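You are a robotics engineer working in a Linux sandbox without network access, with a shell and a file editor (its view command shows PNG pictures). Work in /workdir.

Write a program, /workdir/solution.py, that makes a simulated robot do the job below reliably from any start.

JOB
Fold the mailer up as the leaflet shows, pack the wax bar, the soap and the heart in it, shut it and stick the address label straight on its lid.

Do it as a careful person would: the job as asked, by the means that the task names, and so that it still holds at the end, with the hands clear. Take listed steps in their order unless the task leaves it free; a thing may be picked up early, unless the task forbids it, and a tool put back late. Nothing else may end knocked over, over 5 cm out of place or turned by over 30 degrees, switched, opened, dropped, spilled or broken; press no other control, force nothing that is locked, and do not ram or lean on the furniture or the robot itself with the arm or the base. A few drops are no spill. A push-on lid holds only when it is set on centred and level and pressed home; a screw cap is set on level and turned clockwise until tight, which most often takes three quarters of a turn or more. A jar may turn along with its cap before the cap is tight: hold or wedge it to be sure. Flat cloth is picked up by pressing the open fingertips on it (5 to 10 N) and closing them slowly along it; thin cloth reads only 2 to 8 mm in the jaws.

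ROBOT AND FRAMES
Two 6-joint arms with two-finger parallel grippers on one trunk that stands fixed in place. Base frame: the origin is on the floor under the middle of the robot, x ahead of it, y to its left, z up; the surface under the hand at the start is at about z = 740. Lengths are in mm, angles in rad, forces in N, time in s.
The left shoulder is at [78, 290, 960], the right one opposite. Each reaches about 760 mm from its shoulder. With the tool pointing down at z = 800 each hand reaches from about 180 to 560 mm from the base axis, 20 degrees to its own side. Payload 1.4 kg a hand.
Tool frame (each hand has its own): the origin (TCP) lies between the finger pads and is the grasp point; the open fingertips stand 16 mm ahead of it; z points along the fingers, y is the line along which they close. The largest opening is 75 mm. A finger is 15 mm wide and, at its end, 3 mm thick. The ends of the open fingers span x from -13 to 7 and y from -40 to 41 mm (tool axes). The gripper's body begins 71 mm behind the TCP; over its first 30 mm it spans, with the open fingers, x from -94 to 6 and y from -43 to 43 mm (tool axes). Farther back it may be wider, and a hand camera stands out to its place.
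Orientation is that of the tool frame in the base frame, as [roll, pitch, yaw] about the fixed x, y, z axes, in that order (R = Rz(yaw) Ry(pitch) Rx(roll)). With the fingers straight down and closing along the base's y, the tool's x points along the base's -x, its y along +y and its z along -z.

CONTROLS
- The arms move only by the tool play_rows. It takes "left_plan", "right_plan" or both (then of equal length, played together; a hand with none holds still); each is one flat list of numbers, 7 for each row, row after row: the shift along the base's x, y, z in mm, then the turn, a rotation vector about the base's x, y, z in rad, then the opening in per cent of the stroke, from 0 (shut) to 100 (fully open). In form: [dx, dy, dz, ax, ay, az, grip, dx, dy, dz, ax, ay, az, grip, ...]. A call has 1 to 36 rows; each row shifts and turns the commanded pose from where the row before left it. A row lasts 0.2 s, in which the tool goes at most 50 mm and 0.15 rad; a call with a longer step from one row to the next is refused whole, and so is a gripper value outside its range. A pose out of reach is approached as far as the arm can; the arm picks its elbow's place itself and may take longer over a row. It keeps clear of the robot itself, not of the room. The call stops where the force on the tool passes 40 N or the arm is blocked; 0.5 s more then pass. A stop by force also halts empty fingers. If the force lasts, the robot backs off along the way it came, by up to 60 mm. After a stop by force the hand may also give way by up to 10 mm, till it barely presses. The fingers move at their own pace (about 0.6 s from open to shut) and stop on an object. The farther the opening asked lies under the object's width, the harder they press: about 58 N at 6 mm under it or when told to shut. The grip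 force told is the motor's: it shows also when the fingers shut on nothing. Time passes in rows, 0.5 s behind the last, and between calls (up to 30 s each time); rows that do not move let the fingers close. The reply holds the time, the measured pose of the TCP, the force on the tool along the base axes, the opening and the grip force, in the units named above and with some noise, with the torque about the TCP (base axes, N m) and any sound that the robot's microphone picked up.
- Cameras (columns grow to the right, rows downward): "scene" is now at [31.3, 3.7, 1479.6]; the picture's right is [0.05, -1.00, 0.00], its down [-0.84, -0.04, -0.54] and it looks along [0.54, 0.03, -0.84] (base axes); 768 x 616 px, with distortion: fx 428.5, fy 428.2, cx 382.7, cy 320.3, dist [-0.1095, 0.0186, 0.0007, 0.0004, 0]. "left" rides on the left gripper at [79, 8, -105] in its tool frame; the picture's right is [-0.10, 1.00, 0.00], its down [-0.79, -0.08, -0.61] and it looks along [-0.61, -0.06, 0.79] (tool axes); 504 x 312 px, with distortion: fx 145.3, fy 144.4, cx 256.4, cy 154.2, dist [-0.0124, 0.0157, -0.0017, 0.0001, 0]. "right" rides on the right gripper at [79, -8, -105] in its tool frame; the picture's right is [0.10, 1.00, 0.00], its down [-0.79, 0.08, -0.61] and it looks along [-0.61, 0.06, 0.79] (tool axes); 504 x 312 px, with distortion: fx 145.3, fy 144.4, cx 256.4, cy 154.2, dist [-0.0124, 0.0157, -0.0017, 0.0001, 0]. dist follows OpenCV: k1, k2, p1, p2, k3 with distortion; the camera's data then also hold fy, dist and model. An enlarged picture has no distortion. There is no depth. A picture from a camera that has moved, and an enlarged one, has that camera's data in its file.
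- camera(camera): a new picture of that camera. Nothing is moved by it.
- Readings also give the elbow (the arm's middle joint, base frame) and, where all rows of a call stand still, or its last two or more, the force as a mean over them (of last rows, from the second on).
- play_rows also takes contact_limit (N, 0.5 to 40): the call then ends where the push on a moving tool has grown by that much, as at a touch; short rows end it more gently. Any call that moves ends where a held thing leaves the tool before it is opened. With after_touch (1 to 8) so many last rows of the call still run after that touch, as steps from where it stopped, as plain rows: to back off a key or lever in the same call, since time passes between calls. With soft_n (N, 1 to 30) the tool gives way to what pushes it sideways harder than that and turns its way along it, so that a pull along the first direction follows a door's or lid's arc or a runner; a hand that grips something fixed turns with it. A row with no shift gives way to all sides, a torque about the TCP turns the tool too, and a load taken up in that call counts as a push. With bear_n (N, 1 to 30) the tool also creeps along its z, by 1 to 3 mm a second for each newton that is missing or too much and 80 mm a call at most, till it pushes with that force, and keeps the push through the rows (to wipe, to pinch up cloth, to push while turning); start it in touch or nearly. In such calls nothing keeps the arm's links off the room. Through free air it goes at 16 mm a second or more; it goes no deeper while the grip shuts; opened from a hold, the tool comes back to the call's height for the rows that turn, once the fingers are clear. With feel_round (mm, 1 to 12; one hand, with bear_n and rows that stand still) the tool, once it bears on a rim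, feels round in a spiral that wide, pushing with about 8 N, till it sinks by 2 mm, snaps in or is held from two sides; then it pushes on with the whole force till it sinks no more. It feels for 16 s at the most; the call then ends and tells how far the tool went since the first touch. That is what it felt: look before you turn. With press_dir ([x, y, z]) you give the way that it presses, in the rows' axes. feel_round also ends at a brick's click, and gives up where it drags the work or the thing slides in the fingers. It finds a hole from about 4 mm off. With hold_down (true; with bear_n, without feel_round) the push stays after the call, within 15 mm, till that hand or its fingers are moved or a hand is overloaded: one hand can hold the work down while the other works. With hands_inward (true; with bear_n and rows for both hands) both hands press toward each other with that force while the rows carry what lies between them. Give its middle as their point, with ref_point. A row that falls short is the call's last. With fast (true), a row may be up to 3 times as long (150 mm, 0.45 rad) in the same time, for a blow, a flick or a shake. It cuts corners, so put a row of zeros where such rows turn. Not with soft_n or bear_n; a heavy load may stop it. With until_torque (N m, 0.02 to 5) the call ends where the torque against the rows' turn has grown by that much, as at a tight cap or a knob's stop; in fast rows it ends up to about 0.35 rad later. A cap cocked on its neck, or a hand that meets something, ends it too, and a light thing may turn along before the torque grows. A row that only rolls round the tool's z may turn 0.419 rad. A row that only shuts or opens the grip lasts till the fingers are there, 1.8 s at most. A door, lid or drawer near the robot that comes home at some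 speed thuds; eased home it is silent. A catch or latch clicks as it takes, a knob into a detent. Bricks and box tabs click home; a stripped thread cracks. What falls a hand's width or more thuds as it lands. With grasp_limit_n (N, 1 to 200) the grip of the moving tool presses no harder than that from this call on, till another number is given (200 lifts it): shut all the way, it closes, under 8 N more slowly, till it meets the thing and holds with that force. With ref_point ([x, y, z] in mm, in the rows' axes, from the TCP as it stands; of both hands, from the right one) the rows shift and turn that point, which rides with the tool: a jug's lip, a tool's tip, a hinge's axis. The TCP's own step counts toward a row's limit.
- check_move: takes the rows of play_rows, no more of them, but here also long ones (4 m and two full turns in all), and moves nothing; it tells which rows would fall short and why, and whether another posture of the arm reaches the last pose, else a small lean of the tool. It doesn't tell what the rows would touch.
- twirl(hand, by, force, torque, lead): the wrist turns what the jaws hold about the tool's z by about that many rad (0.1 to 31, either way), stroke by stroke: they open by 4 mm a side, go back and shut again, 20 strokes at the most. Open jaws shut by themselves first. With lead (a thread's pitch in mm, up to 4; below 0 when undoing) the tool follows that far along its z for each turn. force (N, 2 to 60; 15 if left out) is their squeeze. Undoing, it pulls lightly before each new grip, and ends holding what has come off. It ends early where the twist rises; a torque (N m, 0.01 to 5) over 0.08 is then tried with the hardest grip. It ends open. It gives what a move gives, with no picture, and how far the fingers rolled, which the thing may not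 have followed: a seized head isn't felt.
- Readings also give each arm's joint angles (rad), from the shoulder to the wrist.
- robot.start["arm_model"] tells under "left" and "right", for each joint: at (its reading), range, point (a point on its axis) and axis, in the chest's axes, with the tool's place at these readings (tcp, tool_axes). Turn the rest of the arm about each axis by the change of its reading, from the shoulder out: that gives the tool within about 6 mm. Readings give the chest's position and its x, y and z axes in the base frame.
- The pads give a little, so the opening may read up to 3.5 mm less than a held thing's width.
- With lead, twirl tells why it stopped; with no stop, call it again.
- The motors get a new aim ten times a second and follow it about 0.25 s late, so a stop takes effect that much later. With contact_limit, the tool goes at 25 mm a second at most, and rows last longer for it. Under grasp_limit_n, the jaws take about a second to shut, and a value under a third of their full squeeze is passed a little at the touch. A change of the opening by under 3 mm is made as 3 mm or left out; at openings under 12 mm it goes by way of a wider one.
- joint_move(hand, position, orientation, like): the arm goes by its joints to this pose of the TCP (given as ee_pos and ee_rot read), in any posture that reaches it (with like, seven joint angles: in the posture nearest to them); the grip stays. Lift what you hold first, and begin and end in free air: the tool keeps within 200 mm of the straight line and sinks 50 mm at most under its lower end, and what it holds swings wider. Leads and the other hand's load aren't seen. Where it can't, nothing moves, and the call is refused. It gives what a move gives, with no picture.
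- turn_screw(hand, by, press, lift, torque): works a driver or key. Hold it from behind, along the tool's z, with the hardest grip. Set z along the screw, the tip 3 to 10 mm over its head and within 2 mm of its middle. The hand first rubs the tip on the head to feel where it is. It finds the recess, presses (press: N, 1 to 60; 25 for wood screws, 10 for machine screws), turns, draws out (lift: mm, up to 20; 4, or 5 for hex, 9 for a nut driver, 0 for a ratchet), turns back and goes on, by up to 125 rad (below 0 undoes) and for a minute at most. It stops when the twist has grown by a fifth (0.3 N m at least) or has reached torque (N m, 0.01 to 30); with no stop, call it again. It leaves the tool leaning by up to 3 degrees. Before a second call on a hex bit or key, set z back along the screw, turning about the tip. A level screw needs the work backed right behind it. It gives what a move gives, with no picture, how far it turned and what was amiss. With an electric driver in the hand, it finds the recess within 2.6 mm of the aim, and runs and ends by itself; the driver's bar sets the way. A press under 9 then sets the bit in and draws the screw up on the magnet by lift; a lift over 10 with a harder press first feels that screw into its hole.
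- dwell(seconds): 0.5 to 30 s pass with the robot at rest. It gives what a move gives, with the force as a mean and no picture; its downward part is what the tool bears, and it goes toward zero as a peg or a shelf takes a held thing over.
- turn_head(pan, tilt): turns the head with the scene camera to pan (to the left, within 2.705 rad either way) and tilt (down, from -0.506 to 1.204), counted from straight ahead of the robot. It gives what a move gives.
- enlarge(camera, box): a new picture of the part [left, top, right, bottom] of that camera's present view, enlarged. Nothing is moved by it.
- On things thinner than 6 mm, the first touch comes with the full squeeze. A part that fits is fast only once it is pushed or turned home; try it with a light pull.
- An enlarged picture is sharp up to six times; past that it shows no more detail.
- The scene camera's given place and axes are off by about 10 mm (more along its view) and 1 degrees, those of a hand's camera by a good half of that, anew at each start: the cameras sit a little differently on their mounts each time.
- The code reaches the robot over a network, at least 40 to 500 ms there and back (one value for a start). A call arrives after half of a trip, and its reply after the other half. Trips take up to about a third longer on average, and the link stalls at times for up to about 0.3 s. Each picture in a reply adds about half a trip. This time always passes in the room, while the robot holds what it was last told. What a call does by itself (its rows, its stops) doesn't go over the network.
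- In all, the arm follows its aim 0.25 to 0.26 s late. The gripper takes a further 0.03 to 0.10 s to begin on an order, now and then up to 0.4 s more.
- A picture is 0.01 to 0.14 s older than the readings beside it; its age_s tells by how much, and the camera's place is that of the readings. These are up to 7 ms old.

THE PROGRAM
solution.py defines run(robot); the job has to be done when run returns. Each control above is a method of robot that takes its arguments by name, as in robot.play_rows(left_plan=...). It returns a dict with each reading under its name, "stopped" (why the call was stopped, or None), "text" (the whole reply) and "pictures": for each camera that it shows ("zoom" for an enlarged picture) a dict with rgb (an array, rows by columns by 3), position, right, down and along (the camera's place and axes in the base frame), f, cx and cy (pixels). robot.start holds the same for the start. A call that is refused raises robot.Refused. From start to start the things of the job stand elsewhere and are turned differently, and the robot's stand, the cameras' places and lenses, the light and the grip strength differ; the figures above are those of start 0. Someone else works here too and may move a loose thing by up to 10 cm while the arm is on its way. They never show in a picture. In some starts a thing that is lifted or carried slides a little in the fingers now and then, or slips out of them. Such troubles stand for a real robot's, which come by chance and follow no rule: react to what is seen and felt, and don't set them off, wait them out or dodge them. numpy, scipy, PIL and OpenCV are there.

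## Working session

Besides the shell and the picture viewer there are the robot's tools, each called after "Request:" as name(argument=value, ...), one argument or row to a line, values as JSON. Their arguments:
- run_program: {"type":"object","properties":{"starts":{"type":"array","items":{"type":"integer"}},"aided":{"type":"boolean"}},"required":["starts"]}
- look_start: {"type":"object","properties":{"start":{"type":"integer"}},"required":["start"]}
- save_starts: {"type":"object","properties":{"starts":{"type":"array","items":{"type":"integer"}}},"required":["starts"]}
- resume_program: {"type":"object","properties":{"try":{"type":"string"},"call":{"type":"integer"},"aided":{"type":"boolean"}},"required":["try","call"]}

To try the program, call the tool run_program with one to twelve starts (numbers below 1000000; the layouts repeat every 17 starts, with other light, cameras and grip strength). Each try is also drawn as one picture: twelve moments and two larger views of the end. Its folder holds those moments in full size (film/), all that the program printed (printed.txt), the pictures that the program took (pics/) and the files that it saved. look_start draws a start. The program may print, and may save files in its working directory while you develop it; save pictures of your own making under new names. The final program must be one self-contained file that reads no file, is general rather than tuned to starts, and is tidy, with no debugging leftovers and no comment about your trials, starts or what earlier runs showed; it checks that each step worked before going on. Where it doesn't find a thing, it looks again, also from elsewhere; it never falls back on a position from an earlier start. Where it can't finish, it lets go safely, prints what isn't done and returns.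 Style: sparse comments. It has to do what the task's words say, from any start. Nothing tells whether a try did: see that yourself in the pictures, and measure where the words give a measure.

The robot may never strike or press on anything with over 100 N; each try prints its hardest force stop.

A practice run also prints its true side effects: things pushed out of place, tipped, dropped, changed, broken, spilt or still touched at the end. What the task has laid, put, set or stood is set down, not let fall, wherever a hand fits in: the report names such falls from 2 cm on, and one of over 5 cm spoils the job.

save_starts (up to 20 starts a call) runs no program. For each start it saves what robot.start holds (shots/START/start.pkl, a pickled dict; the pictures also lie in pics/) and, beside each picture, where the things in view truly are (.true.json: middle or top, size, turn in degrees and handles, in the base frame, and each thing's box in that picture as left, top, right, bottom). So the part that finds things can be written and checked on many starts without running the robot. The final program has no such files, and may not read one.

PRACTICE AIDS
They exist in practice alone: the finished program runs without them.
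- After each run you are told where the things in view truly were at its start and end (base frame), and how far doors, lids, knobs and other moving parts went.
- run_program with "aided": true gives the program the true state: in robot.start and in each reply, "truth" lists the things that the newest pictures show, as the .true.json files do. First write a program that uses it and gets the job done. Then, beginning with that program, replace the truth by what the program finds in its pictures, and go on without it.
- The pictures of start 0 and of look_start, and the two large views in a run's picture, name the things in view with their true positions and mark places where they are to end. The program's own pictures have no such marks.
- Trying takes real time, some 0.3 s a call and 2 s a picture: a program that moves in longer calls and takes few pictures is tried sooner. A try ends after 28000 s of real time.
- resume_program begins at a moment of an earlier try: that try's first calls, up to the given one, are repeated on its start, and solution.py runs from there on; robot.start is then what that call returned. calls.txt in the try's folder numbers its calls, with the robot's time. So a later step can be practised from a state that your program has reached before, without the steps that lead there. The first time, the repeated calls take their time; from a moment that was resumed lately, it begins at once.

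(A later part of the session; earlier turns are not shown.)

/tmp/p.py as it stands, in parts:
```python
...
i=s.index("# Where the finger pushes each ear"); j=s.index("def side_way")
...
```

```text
truly, at the end (base frame, mm): mailer middle [423.0, 44.0, 741.0], turned -60.0 degrees; mailer inside top [427.0, 46.0, 743.0], turned -60.0 degrees; soap middle [451.0, 4.0, 751.0], turned 34.0 degrees; address label middle [439.0, 28.0, 804.0], turned -60.0 degrees; label feeder middle [477.0, -394.0, 777.0], turned -116.0 degrees; mailer left wall top middle [376.0, 126.0, 804.0], turned to 92.2 degrees (shut 90.0, open 0.0); mailer left outer wall middle [374.0, 129.0, 773.0], turned to 89.6 degrees (shut 90.0, open 0.0); mailer left back ear middle [404.0, 142.0, 771.0], turned to 89.5 degrees (shut 90.0, open 0.0); mailer left inner wall middle [378.0, 123.0, 773.0], turned to 87.1 degrees (shut 90.0, open 0.0); mailer left lid wing middle [380.0, 120.0, 779.0], turned to 89.0 degrees (shut 90.0, open 0.0); mailer left front ear middle [347.0, 110.0, 772.0], turned to 89.5 degrees (shut 90.0, open 0.0)
truly, parts that move: mailer left inner wall turns from 90 (shut) to 0 (open) degrees: 0 at the start, 0 to 104.2 on the way, 87.1 at the end; mailer right outer wall turns from 90 (shut) to 0 (open) degrees: -0 at the start, -0 to 90.4 on the way, 89.6 at the end; mailer left wall top turns from 90 (shut) to 0 (open) degrees: 0 at the start, 0 to 97.9 on the way, 92.2 at the end; mailer right wall top turns from 90 (shut) to 0 (open) degrees: 0 at the start, 0 to 99.5 on the way, 92.4 at the end; mailer back wall turns from 90 (shut) to 0 (open) degrees: -0 at the start, -0 to 149.5 on the way, 91.1 at the end; mailer right back ear turns from 90 (shut) to 0 (open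) degrees: 0 at the start, -16.8 to 156.5 on the way, 89.5 at the end; mailer front wall turns from 90 (shut) to 0 (open) degrees: 0 at the start, 0 to 135.4 on the way, 89.2 at the end; mailer right front ear turns from 90 (shut) to 0 (open) degrees: -0 at the start, -2.1 to 160.9 on the way, 89.5 at the end
The mailer is folded, packed, shut and labelled.

start 144: the program ran to its end; ended at 1187 s after 580 calls; force stops 0; side effects: none; picture: runs/113_start144/film.png
truly, at the start (base frame, mm): mailer middle [425.0, 112.0, 741.0], turned 169.0 degrees; wax bar middle [229.0, 258.0, 748.0], turned 154.0 degrees; mailer inside top [424.0, 108.0, 743.0], turned 169.0 degrees; soap middle [326.0, 401.0, 748.0], turned 155.0 degrees; heart middle [485.0, 354.0, 748.0], turned 171.0 degrees; address label middle [312.0, -362.0, 815.0], turned -90.0 degrees; mailer right lid wing middle [282.0, -44.0, 741.0], turned to 0.0 degrees (shut 90.0, open 0.0); mailer right front ear middle [323.0, 222.0, 741.0], turned to -0.0 degrees (shut 90.0, open 0.0); mailer right back ear middle [289.0, 47.0, 741.0], turned to 0.0 degrees (shut 90.0, open 0.0); mailer lid middle [391.0, -64.0, 741.0], turned to -0.0 degrees (shut 90.0, open 0.0); mailer right wall top middle [263.0, 143.0, 741.0], turned to 0.0 degrees (shut 90.0, open 0.0); mailer right outer wall middle [298.0, 137.0, 741.0], turned to -0.0 degrees (shut 90.0, open 0.0); mailer right inner wall middle [230.0, 150.0, 741.0], turned to 0.0 degrees (shut 90.0, open 0.0); mailer back wall middle [408.0, 23.0, 741.0], turned to -0.0 degrees (shut 90.0, open 0.0); mailer tuck flap middle [375.0, -148.0, 741.0], turned to -0.0 degrees (shut 90.0, open 0.0); mailer front wall middle [442.0, 200.0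, 741.0], turned to 0.0 degrees (shut 90.0, open 0.0)
truly, at the end (base frame, mm): mailer middle [419.0, 43.0, 741.0], turned -60.0 degrees; mailer inside top [422.0, 45.0, 743.0], turned -60.0 degrees; heart middle [426.0, 55.0, 751.0], turned 117.0 degrees; address label middle [432.0, 29.0, 804.0], turned -61.0 degrees; label feeder middle [353.0, -361.0, 777.0], turned -90.0 degrees; mailer left wall top middle [372.0, 126.0, 804.0], turned to 92.4 degrees (shut 90.0, open 0.0); mailer left outer wall middle [370.0, 129.0, 773.0], turned to 89.6 degrees (shut 90.0, open 0.0); mailer left back ear middle [400.0, 142.0, 771.0], turned to 89.5 degrees (shut 90.0, open 0.0); mailer left inner wall middle [374.0, 123.0, 773.0], turned to 87.0 degrees (shut 90.0, open 0.0); mailer left lid wing middle [376.0, 120.0, 779.0], turned to 89.0 degrees (shut 90.0, open 0.0); mailer left front ear middle [343.0, 110.0, 772.0], turned to 89.5 degrees (shut 90.0, open 0.0)
truly, parts that move: mailer right lid wing turns from 90 (shut) to 0 (open) degrees: 0 at the start, 0 to 150.7 on the way, 89 at the end; mailer right front ear turns from 90 (shut) to 0 (open) degrees: -0 at the start, -0 to 163 on the way, 89.5 at the end; mailer right back ear turns from 90 (shut) to 0 (open) degrees: 0 at the start, -25.3 to 160.5 on the way, 89.5 at the end; mailer lid turns from 90 (shut) to 0 (open) degrees: -0 at the start, -7.3 to 91.2 on the way, 91.2 at the end; mailer right wall top turns from 90 (shut) to 0 (open) degrees: 0 at the start, 0 to 99.4 on the way, 92.2 at the end; mailer right outer wall turns from 90 (shut) to 0 (open) degrees: -0 at the start, -0 to 90.5 on the way, 89.6 at the end; mailer right inner wall turns from 90 (shut) to 0 (open) degrees: 0 at the start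, 0 to 106.1 on the way, 87.2 at the end; mailer back wall turns from 90 (shut) to 0 (open) degrees: -0 at the start, -0 to 153.3 on the way, 91.1 at the end
The mailer is folded, packed, shut and labelled.

start 145: the program ran to its end; ended at 1236 s after 553 calls; force stops 0; side effects: none; picture: runs/113_start145/film.png
truly, at the start (base frame, mm): mailer middle [396.0, -49.0, 741.0], turned -78.0 degrees; wax bar middle [411.0, 388.0, 748.0], turned -70.0 degrees; mailer inside top [400.0, -48.0, 743.0], turned -78.0 degrees; soap middle [561.0, 380.0, 748.0], turned -51.0 degrees; heart middle [442.0, 232.0, 748.0], turned -10.0 degrees; address label middle [577.0, -362.0, 815.0], turned -81.0 degrees; mailer front wall middle [307.0, -67.0, 741.0], turned to 0.0 degrees (shut 90.0, open 0.0); mailer left front ear middle [283.0, 51.0, 741.0], turned to -0.0 degrees (shut 90.0, open 0.0); mailer right front ear middle [334.0, -186.0, 741.0], turned to -0.0 degrees (shut 90.0, open 0.0); mailer left outer wall middle [368.0, 79.0, 741.0], turned to -0.0 degrees (shut 90.0, open 0.0); mailer left wall top middle [361.0, 113.0, 741.0], turned to 0.0 degrees (shut 90.0, open 0.0); mailer right outer wall middle [423.0, -176.0, 741.0], turned to -0.0 degrees (shut 90.0, open 0.0); mailer left inner wall middle [354.0, 146.0, 741.0], turned to 0.0 degrees (shut 90.0, open 0.0); mailer back wall middle [484.0, -30.0, 741.0], turned to -0.0 degrees (shut 90.0, open 0.0); mailer right wall top middle [430.0, -210.0, 741.0], turned to 0.0 degrees (shut 90.0, open 0.0); mailer left back ear middle [458.0, 89.0, 741.0], turned to 0.0 degrees (shut 90.0, open 0.0)
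truly, at the end (base frame, mm): mailer middle [426.0, 47.0, 741.0], turned -60.0 degrees; mailer inside top [430.0, 49.0, 743.0], turned -60.0 degrees; soap middle [454.0, -5.0, 751.0], turned 31.0 degrees; heart middle [440.0, 53.0, 751.0], turned 121.0 degrees; address label middle [440.0, 29.0, 804.0], turned -61.0 degrees; mailer left wall top middle [379.0, 130.0, 804.0], turned to 91.1 degrees (shut 90.0, open 0.0); mailer left outer wall middle [378.0, 133.0, 773.0], turned to 89.6 degrees (shut 90.0, open 0.0); mailer left back ear middle [407.0, 145.0, 771.0], turned to 89.5 degrees (shut 90.0, open 0.0); mailer left inner wall middle [381.0, 126.0, 773.0], turned to 88.3 degrees (shut 90.0, open 0.0); mailer left lid wing middle [384.0, 123.0, 779.0], turned to 89.2 degrees (shut 90.0, open 0.0); mailer left front ear middle [350.0, 113.0, 772.0], turned to 89.5 degrees (shut 90.0, open 0.0); label feeder middle [617.0, -355.0, 777.0], turned -81.0 degrees
truly, parts that move: mailer front wall turns from 90 (shut) to 0 (open) degrees: 0 at the start, 0 to 135.9 on the way, 89.2 at the end; mailer left front ear turns from 90 (shut) to 0 (open) degrees: -0 at the start, -2.9 to 168.1 on the way, 89.5 at the end; mailer right front ear turns from 90 (shut) to 0 (open) degrees: -0 at the start, -2.9 to 161.4 on the way, 89.5 at the end; mailer left outer wall turns from 90 (shut) to 0 (open) degrees: -0 at the start, -0 to 90.7 on the way, 89.6 at the end; mailer left wall top turns from 90 (shut) to 0 (open) degrees: 0 at the start, -0.1 to 98.6 on the way, 91.1 at the end; mailer right outer wall turns from 90 (shut) to 0 (open) degrees: -0 at the start, -0 to 90.5 on the way, 89.6 at the end; mailer left inner wall turns from 90 (shut) to 0 (open) degrees: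 0 at the start, 0 to 108.2 on the way, 88.3 at the end; mailer back wall turns from 90 (shut) to 0 (open) degrees: -0 at the start, -0 to 149.3 on the way, 91.2 at the end
The mailer is folded, packed, shut and labelled.

start 146: the program ran to its end; ended at 1182 s after 556 calls; force stops 0; side effects: none; picture: runs/113_start146/film.png
truly, at the start (base frame, mm): mailer middle [456.0, -146.0, 741.0], turned 42.0 degrees; wax bar middle [503.0, 406.0, 748.0], turned -159.0 degrees; mailer inside top [453.0, -143.0, 743.0], turned 42.0 degrees; soap middle [525.0, 119.0, 748.0], turned -34.0 degrees; heart middle [564.0, 238.0, 748.0], turned -161.0 degrees; address label middle [437.0, -408.0, 815.0], turned -79.0 degrees; mailer left outer wall middle [359.0, -233.0, 741.0], turned to -0.0 degrees (shut 90.0, open 0.0); mailer left back ear middle [306.0, -160.0, 741.0], turned to 0.0 degrees (shut 90.0, open 0.0); mailer left wall top middle [333.0, -256.0, 741.0], turned to 0.0 degrees (shut 90.0, open 0.0); mailer left inner wall middle [307.0, -279.0, 741.0], turned to 0.0 degrees (shut 90.0, open 0.0); mailer back wall middle [396.0, -78.0, 741.0], turned to -0.0 degrees (shut 90.0, open 0.0); mailer left front ear middle [425.0, -293.0, 741.0], turned to -0.0 degrees (shut 90.0, open 0.0); mailer left lid wing middle [254.0, -85.0, 741.0], turned to 0.0 degrees (shut 90.0, open 0.0); mailer front wall middle [516.0, -213.0, 741.0], turned to 0.0 degrees (shut 90.0, open 0.0); mailer lid middle [337.0, -12.0, 741.0], turned to -0.0 degrees (shut 90.0, open 0.0); label feeder middle [477.0, -400.0, 777.0], turned -79.0 degrees
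truly, at the end (base frame, mm): mailer middle [407.0, 50.0, 741.0], turned -60.0 degrees; wax bar middle [384.0, 100.0, 751.0], turned -154.0 degrees; mailer inside top [410.0, 52.0, 743.0], turned -60.0 degrees; soap middle [442.0, 6.0, 751.0], turned 36.0 degrees; heart middle [402.0, 48.0, 751.0], turned -58.0 degrees; address label middle [419.0, 34.0, 804.0], turned -60.0 degrees; label feeder middle [477.0, -400.0, 777.0], turned -79.0 degrees; mailer left wall top middle [359.0, 133.0, 804.0], turned to 91.0 degrees (shut 90.0, open 0.0); mailer left outer wall middle [357.0, 135.0, 773.0], turned to 89.6 degrees (shut 90.0, open 0.0); mailer left back ear middle [387.0, 149.0, 771.0], turned to 89.5 degrees (shut 90.0, open 0.0); mailer left inner wall middle [361.0, 129.0, 773.0], turned to 88.3 degrees (shut 90.0, open 0.0); mailer left lid wing middle [363.0, 126.0, 779.0], turned to 89.1 degrees (shut 90.0, open 0.0); mailer left front ear middle [330.0, 116.0, 772.0], turned to 89.5 degrees (shut 90.0, open 0.0)
truly, parts that move: mailer left outer wall turns from 90 (shut) to 0 (open) degrees: -0 at the start, -0 to 90.7 on the way, 89.6 at the end; mailer left back ear turns from 90 (shut) to 0 (open) degrees: 0 at the start, -53.7 to 157.2 on the way, 89.5 at the end; mailer left wall top turns from 90 (shut) to 0 (open) degrees: 0 at the start, 0 to 98.3 on the way, 91 at the end; mailer left inner wall turns from 90 (shut) to 0 (open) degrees: 0 at the start, 0 to 108.7 on the way, 88.3 at the end; mailer back wall turns from 90 (shut) to 0 (open) degrees: -0 at the start, -0 to 153.6 on the way, 91.2 at the end; mailer left front ear turns from 90 (shut) to 0 (open) degrees: -0 at the start, -1.5 to 169.8 on the way, 89.5 at the end; mailer left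 lid wing turns from 90 (shut) to 0 (open) degrees: 0 at the start, 0 to 150.2 on the way, 89.1 at the end; mailer front wall turns from 90 (shut) to 0 (open) degrees: 0 at the start, 0 to 135 on the way, 89.2 at the end
The mailer is folded, packed, shut and labelled.

start 147: the program ran to its end; ended at 1338 s after 580 calls; force stops 0; side effects: none; picture: runs/113_start147/film.png
truly, at the start (base frame, mm): mailer middle [442.0, -164.0, 741.0], turned -46.0 degrees; wax bar middle [390.0, 103.0, 748.0], turned -86.0 degrees; mailer inside top [445.0, -162.0, 743.0], turned -46.0 degrees; soap middle [401.0, 226.0, 748.0], turned -3.0 degrees; heart middle [596.0, 194.0, 748.0], turned 133.0 degrees; address label middle [353.0, -448.0, 815.0], turned -78.0 degrees; mailer front wall middle [377.0, -227.0, 741.0], turned to 0.0 degrees (shut 90.0, open 0.0); mailer left front ear middle [294.0, -138.0, 741.0], turned to -0.0 degrees (shut 90.0, open 0.0); mailer left inner wall middle [304.0, -20.0, 741.0], turned to 0.0 degrees (shut 90.0, open 0.0); mailer left outer wall middle [352.0, -70.0, 741.0], turned to -0.0 degrees (shut 90.0, open 0.0); mailer left wall top middle [328.0, -45.0, 741.0], turned to 0.0 degrees (shut 90.0, open 0.0); mailer right front ear middle [461.0, -314.0, 741.0], turned to -0.0 degrees (shut 90.0, open 0.0); mailer left back ear middle [423.0, -15.0, 741.0], turned to 0.0 degrees (shut 90.0, open 0.0); mailer left lid wing middle [496.0, 40.0, 741.0], turned to 0.0 degrees (shut 90.0, open 0.0); label feeder middle [393.0, -439.0, 777.0], turned -78.0 degrees; mailer right outer wall middle [532.0, -258.0, 741.0], turned to -0.0 degrees (shut 90.0, open 0.0)
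truly, at the end (base frame, mm): mailer middle [420.0, 49.0, 741.0], turned -60.0 degrees; heart middle [431.0, 56.0, 751.0], turned 119.0 degrees; address label middle [433.0, 31.0, 804.0], turned -60.0 degrees; label feeder middle [393.0, -439.0, 777.0], turned -78.0 degrees; mailer left wall top middle [372.0, 132.0, 804.0], turned to 91.8 degrees (shut 90.0, open 0.0); mailer left outer wall middle [370.0, 134.0, 773.0], turned to 89.6 degrees (shut 90.0, open 0.0); mailer left back ear middle [400.0, 148.0, 771.0], turned to 89.5 degrees (shut 90.0, open 0.0); mailer left inner wall middle [374.0, 128.0, 773.0], turned to 87.6 degrees (shut 90.0, open 0.0); mailer left lid wing middle [376.0, 125.0, 779.0], turned to 89.0 degrees (shut 90.0, open 0.0); mailer left front ear middle [343.0, 115.0, 772.0], turned to 89.5 degrees (shut 90.0, open 0.0)
truly, parts that move: mailer front wall turns from 90 (shut) to 0 (open) degrees: 0 at the start, 0 to 136.1 on the way, 89.3 at the end; mailer left front ear turns from 90 (shut) to 0 (open) degrees: -0 at the start, -3.2 to 169.1 on the way, 89.5 at the end; mailer left inner wall turns from 90 (shut) to 0 (open) degrees: 0 at the start, 0 to 107.4 on the way, 87.6 at the end; mailer left outer wall turns from 90 (shut) to 0 (open) degrees: -0 at the start, -0 to 90.7 on the way, 89.6 at the end; mailer left wall top turns from 90 (shut) to 0 (open) degrees: 0 at the start, 0 to 98.7 on the way, 91.8 at the end; mailer right front ear turns from 90 (shut) to 0 (open) degrees: -0 at the start, -3.2 to 161.6 on the way, 89.5 at the end; mailer left back ear turns from 90 (shut) to 0 (open) degrees: 0 at the start, -42.2 to 158.1 on the way, 89.5 at the end; mailer left lid wing turns from 90 (shut) to 0 (open) degrees: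 0 at the start, -0.5 to 151.5 on the way, 89 at the end
The mailer is folded, packed, shut and labelled.

start 148: the program ran to its end; ended at 1297 s after 547 calls; force stops 0; side effects: none; picture: runs/113_start148/film.png
truly, at the start (base frame, mm): mailer middle [423.0, 71.0, 741.0], turned -116.0 degrees; wax bar middle [403.0, 400.0, 748.0], turned 97.0 degrees; mailer inside top [426.0, 70.0, 743.0], turned -116.0 degrees; soap middle [519.0, 449.0, 748.0], turned 68.0 degrees; heart middle [590.0, 315.0, 748.0], turned -78.0 degrees; address label middle [387.0, -350.0, 815.0], turned -126.0 degrees; mailer right front ear middle [290.0, 1.0, 741.0], turned to -0.0 degrees (shut 90.0, open 0.0); mailer right wall top middle [351.0, -77.0, 741.0], turned to 0.0 degrees (shut 90.0, open 0.0); mailer right inner wall middle [337.0, -108.0, 741.0], turned to 0.0 degrees (shut 90.0, open 0.0); mailer right outer wall middle [367.0, -46.0, 741.0], turned to -0.0 degrees (shut 90.0, open 0.0); mailer right back ear middle [451.0, -76.0, 741.0], turned to 0.0 degrees (shut 90.0, open 0.0); mailer front wall middle [341.0, 111.0, 741.0], turned to 0.0 degrees (shut 90.0, open 0.0); mailer left front ear middle [395.0, 219.0, 741.0], turned to -0.0 degrees (shut 90.0, open 0.0); mailer back wall middle [505.0, 32.0, 741.0], turned to -0.0 degrees (shut 90.0, open 0.0); mailer left wall top middle [494.0, 220.0, 741.0], turned to 0.0 degrees (shut 90.0, open 0.0); mailer left outer wall middle [479.0, 189.0, 741.0], turned to -0.0 degrees (shut 90.0, open 0.0)
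truly, at the end (base frame, mm): mailer middle [416.0, 50.0, 741.0], turned -59.0 degrees; mailer inside top [419.0, 52.0, 743.0], turned -59.0 degrees; soap middle [445.0, 3.0, 751.0], turned 32.0 degrees; heart middle [409.0, 49.0, 751.0], turned -59.0 degrees; address label middle [434.0, 35.0, 804.0], turned -60.0 degrees; label feeder middle [420.0, -373.0, 777.0], turned -126.0 degrees; mailer left wall top middle [367.0, 132.0, 804.0], turned to 91.1 degrees (shut 90.0, open 0.0); mailer left outer wall middle [365.0, 134.0, 773.0], turned to 89.6 degrees (shut 90.0, open 0.0); mailer left back ear middle [394.0, 148.0, 771.0], turned to 89.5 degrees (shut 90.0, open 0.0); mailer left inner wall middle [369.0, 128.0, 773.0], turned to 88.3 degrees (shut 90.0, open 0.0); mailer left lid wing middle [371.0, 125.0, 779.0], turned to 89.2 degrees (shut 90.0, open 0.0); mailer left front ear middle [338.0, 115.0, 772.0], turned to 89.5 degrees (shut 90.0, open 0.0)
truly, parts that move: mailer right front ear turns from 90 (shut) to 0 (open) degrees: -0 at the start, -0 to 161.5 on the way, 89.5 at the end; mailer right wall top turns from 90 (shut) to 0 (open) degrees: 0 at the start, 0 to 99.4 on the way, 91.1 at the end; mailer right inner wall turns from 90 (shut) to 0 (open) degrees: 0 at the start, 0 to 108.9 on the way, 88.2 at the end; mailer right outer wall turns from 90 (shut) to 0 (open) degrees: -0 at the start, -0 to 90.5 on the way, 89.6 at the end; mailer right back ear turns from 90 (shut) to 0 (open) degrees: 0 at the start, -61.2 to 160.4 on the way, 89.5 at the end; mailer front wall turns from 90 (shut) to 0 (open) degrees: 0 at the start, 0 to 132 on the way, 89.2 at the end; mailer left front ear turns from 90 (shut) to 0 (open) degrees: -0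 at the start, -0 to 167.3 on the way, 89.5 at the end; mailer back wall turns from 90 (shut) to 0 (open) degrees: -0 at the start, -0 to 155.9 on the way, 91.1 at the end
The mailer is folded, packed, shut and labelled.

start 149: the program ran to its end; ended at 1219 s after 584 calls; force stops 0; side effects: none; picture: runs/113_start149/film.png
truly, at the start (base frame, mm): mailer middle [370.0, -96.0, 741.0], turned -71.0 degrees; wax bar middle [414.0, 265.0, 748.0], turned -58.0 degrees; mailer inside top [374.0, -95.0, 743.0], turned -71.0 degrees; soap middle [477.0, 155.0, 748.0], turned 21.0 degrees; heart middle [550.0, 289.0, 748.0], turned 126.0 degrees; address label middle [563.0, -370.0, 815.0], turned -72.0 degrees; mailer left inner wall middle [306.0, 93.0, 741.0], turned to 0.0 degrees (shut 90.0, open 0.0); mailer front wall middle [285.0, -125.0, 741.0], turned to 0.0 degrees (shut 90.0, open 0.0); mailer left wall top middle [317.0, 60.0, 741.0], turned to 0.0 degrees (shut 90.0, open 0.0); mailer right front ear middle [325.0, -239.0, 741.0], turned to -0.0 degrees (shut 90.0, open 0.0); mailer left back ear middle [416.0, 48.0, 741.0], turned to 0.0 degrees (shut 90.0, open 0.0); mailer left outer wall middle [329.0, 27.0, 741.0], turned to -0.0 degrees (shut 90.0, open 0.0); mailer right outer wall middle [412.0, -219.0, 741.0], turned to -0.0 degrees (shut 90.0, open 0.0); mailer left front ear middle [247.0, -10.0, 741.0], turned to -0.0 degrees (shut 90.0, open 0.0); mailer right wall top middle [423.0, -252.0, 741.0], turned to 0.0 degrees (shut 90.0, open 0.0); mailer left lid wing middle [505.0, 67.0, 741.0], turned to 0.0 degrees (shut 90.0, open 0.0)
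truly, at the end (base frame, mm): mailer middle [415.0, 43.0, 741.0], turned -61.0 degrees; wax bar middle [393.0, 86.0, 751.0], turned 29.0 degrees; mailer inside top [418.0, 45.0, 743.0], turned -61.0 degrees; soap middle [445.0, -3.0, 751.0], turned 35.0 degrees; heart middle [422.0, 49.0, 751.0], turned 125.0 degrees; address label middle [426.0, 26.0, 804.0], turned -60.0 degrees; mailer left wall top middle [368.0, 126.0, 805.0], turned to 89.9 degrees (shut 90.0, open 0.0); mailer left outer wall middle [366.0, 128.0, 773.0], turned to 89.6 degrees (shut 90.0, open 0.0); mailer left back ear middle [396.0, 141.0, 771.0], turned to 89.5 degrees (shut 90.0, open 0.0); mailer left inner wall middle [370.0, 122.0, 774.0], turned to 89.4 degrees (shut 90.0, open 0.0); mailer left lid wing middle [372.0, 119.0, 779.0], turned to 89.1 degrees (shut 90.0, open 0.0); mailer left front ear middle [339.0, 109.0, 772.0], turned to 89.5 degrees (shut 90.0, open 0.0); label feeder middle [602.0, -358.0, 777.0], turned -72.0 degrees
truly, parts that move: mailer left inner wall turns from 90 (shut) to 0 (open) degrees: 0 at the start, 0 to 110.1 on the way, 89.4 at the end; mailer front wall turns from 90 (shut) to 0 (open) degrees: 0 at the start, 0 to 135.4 on the way, 89.2 at the end; mailer left wall top turns from 90 (shut) to 0 (open) degrees: 0 at the start, 0 to 95 on the way, 89.9 at the end; mailer right front ear turns from 90 (shut) to 0 (open) degrees: -0 at the start, -2.1 to 162 on the way, 89.5 at the end; mailer left back ear turns from 90 (shut) to 0 (open) degrees: 0 at the start, -29.5 to 157.4 on the way, 89.5 at the end; mailer left outer wall turns from 90 (shut) to 0 (open) degrees: -0 at the start, -0 to 90.7 on the way, 89.6 at the end; mailer right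 outer wall turns from 90 (shut) to 0 (open) degrees: -0 at the start, -0 to 90.4 on the way, 89.6 at the end; mailer left front ear turns from 90 (shut) to 0 (open) degrees: -0 at the start, -2.1 to 165.8 on the way, 89.5 at the end
Trouble: the back wall doesn't stay up
The mailer is folded, packed, shut and labelled.

start 150: the program ran to its end; ended at 1182 s after 569 calls; force stops 0; side effects: none; picture: runs/113_start150/film.png
truly, at the start (base frame, mm): mailer middle [510.0, -172.0, 741.0], turned 26.0 degrees; wax bar middle [442.0, 260.0, 748.0], turned -36.0 degrees; mailer inside top [508.0, -168.0, 743.0], turned 26.0 degrees; soap middle [588.0, 295.0, 748.0], turned -150.0 degrees; heart middle [567.0, 209.0, 748.0], turned -13.0 degrees; address label middle [600.0, -397.0, 815.0], turned -56.0 degrees; mailer left inner wall middle [331.0, -260.0, 741.0], turned to 0.0 degrees (shut 90.0, open 0.0); mailer left front ear middle [441.0, -306.0, 741.0], turned to -0.0 degrees (shut 90.0, open 0.0); mailer left wall top middle [362.0, -245.0, 741.0], turned to 0.0 degrees (shut 90.0, open 0.0); mailer left outer wall middle [394.0, -229.0, 741.0], turned to -0.0 degrees (shut 90.0, open 0.0); mailer left back ear middle [362.0, -145.0, 741.0], turned to 0.0 degrees (shut 90.0, open 0.0)
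truly, at the end (base frame, mm): mailer middle [418.0, 48.0, 741.0], turned -60.0 degrees; mailer inside top [421.0, 50.0, 743.0], turned -60.0 degrees; soap middle [446.0, 10.0, 751.0], turned -145.0 degrees; heart middle [413.0, 47.0, 751.0], turned -59.0 degrees; address label middle [430.0, 32.0, 804.0], turned -60.0 degrees; mailer left wall top middle [370.0, 131.0, 804.0], turned to 90.9 degrees (shut 90.0, open 0.0); mailer left outer wall middle [368.0, 133.0, 773.0], turned to 89.6 degrees (shut 90.0, open 0.0); mailer left back ear middle [398.0, 147.0, 771.0], turned to 89.5 degrees (shut 90.0, open 0.0); mailer left inner wall middle [372.0, 127.0, 773.0], turned to 88.4 degrees (shut 90.0, open 0.0); mailer left lid wing middle [375.0, 124.0, 779.0], turned to 89.1 degrees (shut 90.0, open 0.0); mailer left front ear middle [342.0, 114.0, 772.0], turned to 89.5 degrees (shut 90.0, open 0.0)
truly, parts that move: mailer left inner wall turns from 90 (shut) to 0 (open) degrees: 0 at the start, 0 to 108.4 on the way, 88.4 at the end; mailer left front ear turns from 90 (shut) to 0 (open) degrees: -0 at the start, -4.4 to 165.7 on the way, 89.5 at the end; mailer left wall top turns from 90 (shut) to 0 (open) degrees: 0 at the start, 0 to 98.7 on the way, 90.9 at the end; mailer left outer wall turns from 90 (shut) to 0 (open) degrees: -0 at the start, -0 to 90.6 on the way, 89.6 at the end; mailer left back ear turns from 90 (shut) to 0 (open) degrees: 0 at the start, -44.9 to 157.5 on the way, 89.5 at the end; mailer front wall turns from 90 (shut) to 0 (open) degrees: 0 at the start, 0 to 136.9 on the way, 89.3 at the end; mailer lid turns from 90 (shut) to 0 (open) degrees: -0 at the start, -6 to 91.2 on the way, 91.2 at the end; mailer back wall turns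 from 90 (shut) to 0 (open) degrees: -0 at the start, -0 to 151.2 on the way, 91.1 at the end
The mailer is folded, packed, shut and labelled.

start 185: the program ran to its end; ended at 1297 s after 557 calls; force stops 1, the hardest at 40 N; side effects: none; picture: runs/113_start185/film.png
truly, at the start (base frame, mm): mailer middle [478.0, -89.0, 741.0], turned -35.0 degrees; wax bar middle [375.0, 274.0, 748.0], turned 34.0 degrees; mailer inside top [481.0, -86.0, 743.0], turned -35.0 degrees; soap middle [558.0, 378.0, 748.0], turned 45.0 degrees; heart middle [648.0, 253.0, 748.0], turned 164.0 degrees; address label middle [412.0, -371.0, 815.0], turned -126.0 degrees; label feeder middle [446.0, -394.0, 777.0], turned -126.0 degrees; mailer left inner wall middle [316.0, 26.0, 741.0], turned to 0.0 degrees (shut 90.0, open 0.0); mailer left wall top middle [344.0, 6.0, 741.0], turned to -0.0 degrees (shut 90.0, open 0.0); mailer left back ear middle [431.0, 54.0, 741.0], turned to 0.0 degrees (shut 90.0, open 0.0); mailer left outer wall middle [372.0, -14.0, 741.0], turned to 0.0 degrees (shut 90.0, open 0.0); mailer left lid wing middle [492.0, 122.0, 741.0], turned to 0.0 degrees (shut 90.0, open 0.0); mailer left front ear middle [328.0, -92.0, 741.0], turned to -0.0 degrees (shut 90.0, open 0.0); mailer front wall middle [426.0, -163.0, 741.0], turned to 0.0 degrees (shut 90.0, open 0.0); mailer right front ear middle [526.0, -232.0, 741.0], turned to -0.0 degrees (shut 90.0, open 0.0); mailer back wall middle [531.0, -15.0, 741.0], turned to -0.0 degrees (shut 90.0, open 0.0)
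truly, at the end (base frame, mm): mailer middle [414.0, 47.0, 741.0], turned -60.0 degrees; mailer inside top [417.0, 49.0, 743.0], turned -60.0 degrees; soap middle [447.0, 2.0, 751.0], turned 36.0 degrees; heart middle [426.0, 55.0, 751.0], turned 123.0 degrees; address label middle [428.0, 34.0, 804.0], turned -60.0 degrees; label feeder middle [446.0, -394.0, 777.0], turned -126.0 degrees; mailer left wall top middle [366.0, 129.0, 805.0], turned to 90.3 degrees (shut 90.0, open 0.0); mailer left outer wall middle [364.0, 132.0, 773.0], turned to 89.6 degrees (shut 90.0, open 0.0); mailer left back ear middle [394.0, 145.0, 771.0], turned to 89.5 degrees (shut 90.0, open 0.0); mailer left inner wall middle [368.0, 126.0, 773.0], turned to 89.0 degrees (shut 90.0, open 0.0); mailer left lid wing middle [370.0, 123.0, 779.0], turned to 89.1 degrees (shut 90.0, open 0.0); mailer left front ear middle [337.0, 113.0, 772.0], turned to 89.5 degrees (shut 90.0, open 0.0)
truly, parts that move: mailer left inner wall turns from 90 (shut) to 0 (open) degrees: 0 at the start, 0 to 108.3 on the way, 89 at the end; mailer left wall top turns from 90 (shut) to 0 (open) degrees: -0 at the start, -0 to 97.4 on the way, 90.3 at the end; mailer left back ear turns from 90 (shut) to 0 (open) degrees: 0 at the start, -47 to 158.8 on the way, 89.5 at the end; mailer left outer wall turns from 90 (shut) to 0 (open) degrees: 0 at the start, 0 to 90.7 on the way, 89.6 at the end; mailer left lid wing turns from 90 (shut) to 0 (open) degrees: 0 at the start, 0 to 151 on the way, 89.1 at the end; mailer left front ear turns from 90 (shut) to 0 (open) degrees: -0 at the start, -0 to 168.7 on the way, 89.5 at the end; mailer front wall turns from 90 (shut) to 0 (open) degrees: 0 at the start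, 0 to 128.4 on the way, 89.3 at the end; mailer right front ear turns from 90 (shut) to 0 (open) degrees: -0 at the start, -0 to 162.6 on the way, 89.5 at the end
The mailer is folded, packed, shut and labelled.
```

```bash
cd /workdir && cmp solution.py /tmp/solution_113.py && echo same; ls runs/113_start140 runs/113_start140/film; cat dev/mont.py; grep -n -i "stop" runs/113_start185/calls.txt | head
```

```text
same
runs/113_start140:
calls.txt
film
film.png
pics
printed.txt
solution.py

runs/113_start140/film:
00_0s.png
01_44s.png
02_82s.png
03_130s.png
04_183s.png
05_288s.png
06_401s.png
07_582s.png
08_683s.png
09_857s.png
10_1006s.png
11_1203s.png
import sys
from PIL import Image
# usage: mont.py out cols width files...
out,cols,w=sys.argv[1],int(sys.argv[2]),int(sys.argv[3]); fs=sys.argv[4:]
from PIL import ImageDraw
ims=[]
for f in fs:
    im=Image.open(f).convert('RGB'); im=im.resize((w,int(im.height*w/im.width)),Image.LANCZOS)
    ImageDraw.Draw(im).text((3,3),f.split('/')[-1],fill=(255,255,0)); ims.append(im)
h=max(i.height for i in ims); rows=-(-len(ims)//cols)
W=Image.new('RGB',(w*cols,h*rows))
for j,im in enumerate(ims): W.paste(im,(w*(j%cols),h*(j//cols)))
W.save('/workdir/pics/'+out+'.png')
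```

View /workdir/runs/113_start185/film.png

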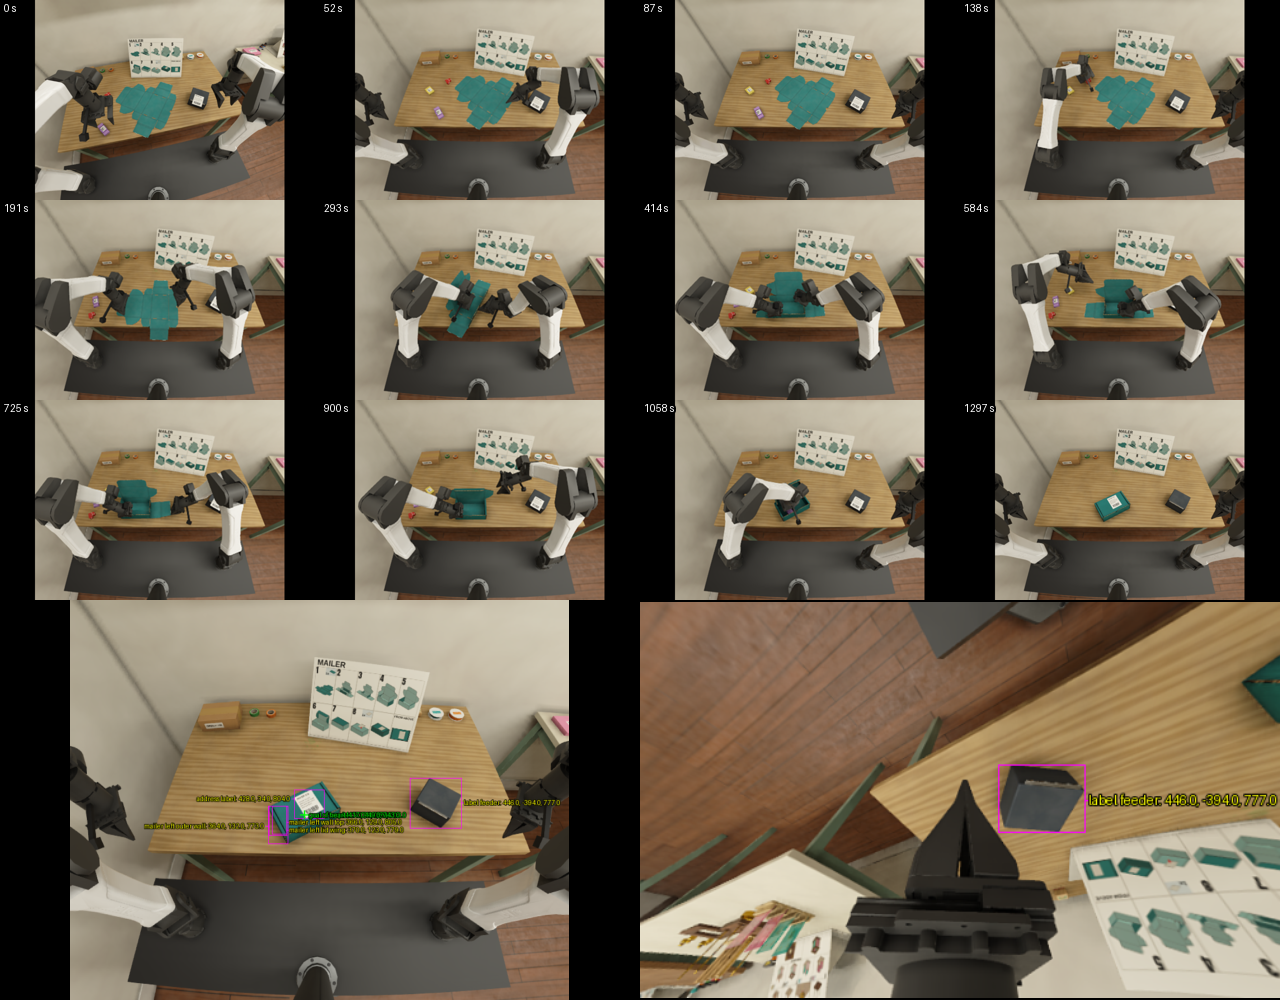

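```bash
cd /workdir && ls runs/113_start140/pics | tail -30; tail -90 runs/113_start140/calls.txt | cut -c1-110
```

```text
554_zoom.json
554_zoom.png
556_zoom.json
556_zoom.png
564_zoom.json
564_zoom.png
565_zoom.json
565_zoom.png
567_zoom.json
567_zoom.png
579_zoom.json
579_zoom.png
581_zoom.json
581_zoom.png
582_zoom.json
582_zoom.png
583_zoom.json
583_zoom.png
585_zoom.json
585_zoom.png
591_zoom.json
591_zoom.png
593_zoom.json
593_zoom.png
595_zoom.json
595_zoom.png
617_zoom.json
617_zoom.png
618_zoom.json
618_zoom.png
472 1007.7 s enlarge
473 1010.7 s play_rows
474 1010.8 s enlarge
475 1015.5 s play_rows
476 1017.1 s play_rows
477 1020.6 s play_rows
478 1022.4 s play_rows
479 1026.3 s play_rows
480 1029.2 s play_rows
481 1029.4 s enlarge
482 1030.5 s enlarge
483 1030.8 s enlarge
484 1033.9 s play_rows
485 1034.0 s enlarge
486 1036.5 s play_rows
487 1037.4 s play_rows
488 1039.7 s play_rows
489 1041.1 s play_rows
490 1043.6 s play_rows
491 1043.8 s enlarge
492 1050.2 s play_rows
493 1051.7 s play_rows
494 1053.1 s play_rows
495 1054.2 s play_rows
496 1058.1 s play_rows
497 1061.0 s play_rows
498 1061.1 s enlarge
499 1062.2 s enlarge
500 1065.2 s play_rows
501 1065.3 s enlarge
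502 1070.4 s play_rows
503 1072.3 s play_rows
504 1073.3 s play_rows
505 1074.2 s play_rows
506 1076.0 s play_rows
507 1080.9 s play_rows
508 1083.8 s play_rows
509 1083.9 s enlarge
510 1085.0 s enlarge
511 1090.2 s play_rows
512 1090.4 s enlarge
513 1096.7 s play_rows
514 1098.9 s play_rows
515 1103.2 s play_rows
516 1106.3 s play_rows
517 1108.7 s play_rows
518 1110.0 s play_rows
519 1111.0 s play_rows
520 1114.7 s dwell
521 1117.6 s play_rows
522 1120.7 s play_rows
523 1120.9 s enlarge
524 1126.1 s play_rows
525 1126.2 s enlarge
526 1127.8 s enlarge
527 1128.0 s enlarge
528 1130.5 s play_rows
529 1130.6 s enlarge
530 1133.3 s play_rows
531 1134.2 s play_rows
532 1136.5 s play_rows
533 1139.7 s play_rows
534 1144.3 s play_rows
535 1144.5 s enlarge
536 1146.4 s play_rows
537 1146.5 s enlarge
538 1147.5 s play_rows
539 1147.6 s enlarge
540 1149.2 s play_rows
541 1151.3 s play_rows
542 1154.3 s play_rows
543 1159.2 s play_rows
544 1162.2 s play_rows
545 1163.5 s play_rows
546 1167.6 s play_rows
547 1172.8 s play_rows
548 1174.2 s play_rows
549 1176.7 s play_rows
550 1178.9 s play_rows
551 1181.2 s play_rows
552 1183.7 s play_rows
553 1186.1 s play_rows
554 1188.4 s play_rows
555 1190.7 s play_rows
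556 1193.3 s play_rows
557 1195.8 s play_rows
558 1197.9 s play_rows
559 1201.6 s play_rows
560 1201.7 s enlarge
561 1203.0 s enlarge
```

```bash
cd /workdir && cat > dev/ends.py <<'E'
import sys,glob,os,subprocess
run=sys.argv[1]
ds=sorted(glob.glob(f'runs/{run}_start*'))
from PIL import Image,ImageDraw
def sheet(name,idx,w=400,cols=4):
    ims=[]
    for d in ds:
        fs=sorted(glob.glob(d+'/pics/*_zoom.png'))
        im=Image.open(fs[idx]).convert('RGB'); im=im.resize((w,int(im.height*w/im.width)),Image.LANCZOS)
        ImageDraw.Draw(im).text((3,3),d.split('start')[1],fill=(255,255,0)); ims.append(im)
    h=max(i.height for i in ims); W=Image.new('RGB',(w*cols,h*-(-len(ims)//cols)))
    for j,im in enumerate(ims): W.paste(im,(w*(j%cols),h*(j//cols)))
    W.save(f'pics/{name}.png')
sheet('a',-1); sheet('b',-11); sheet('c',-9)
E
python3 dev/ends.py 113
```

```text
(no output)
```

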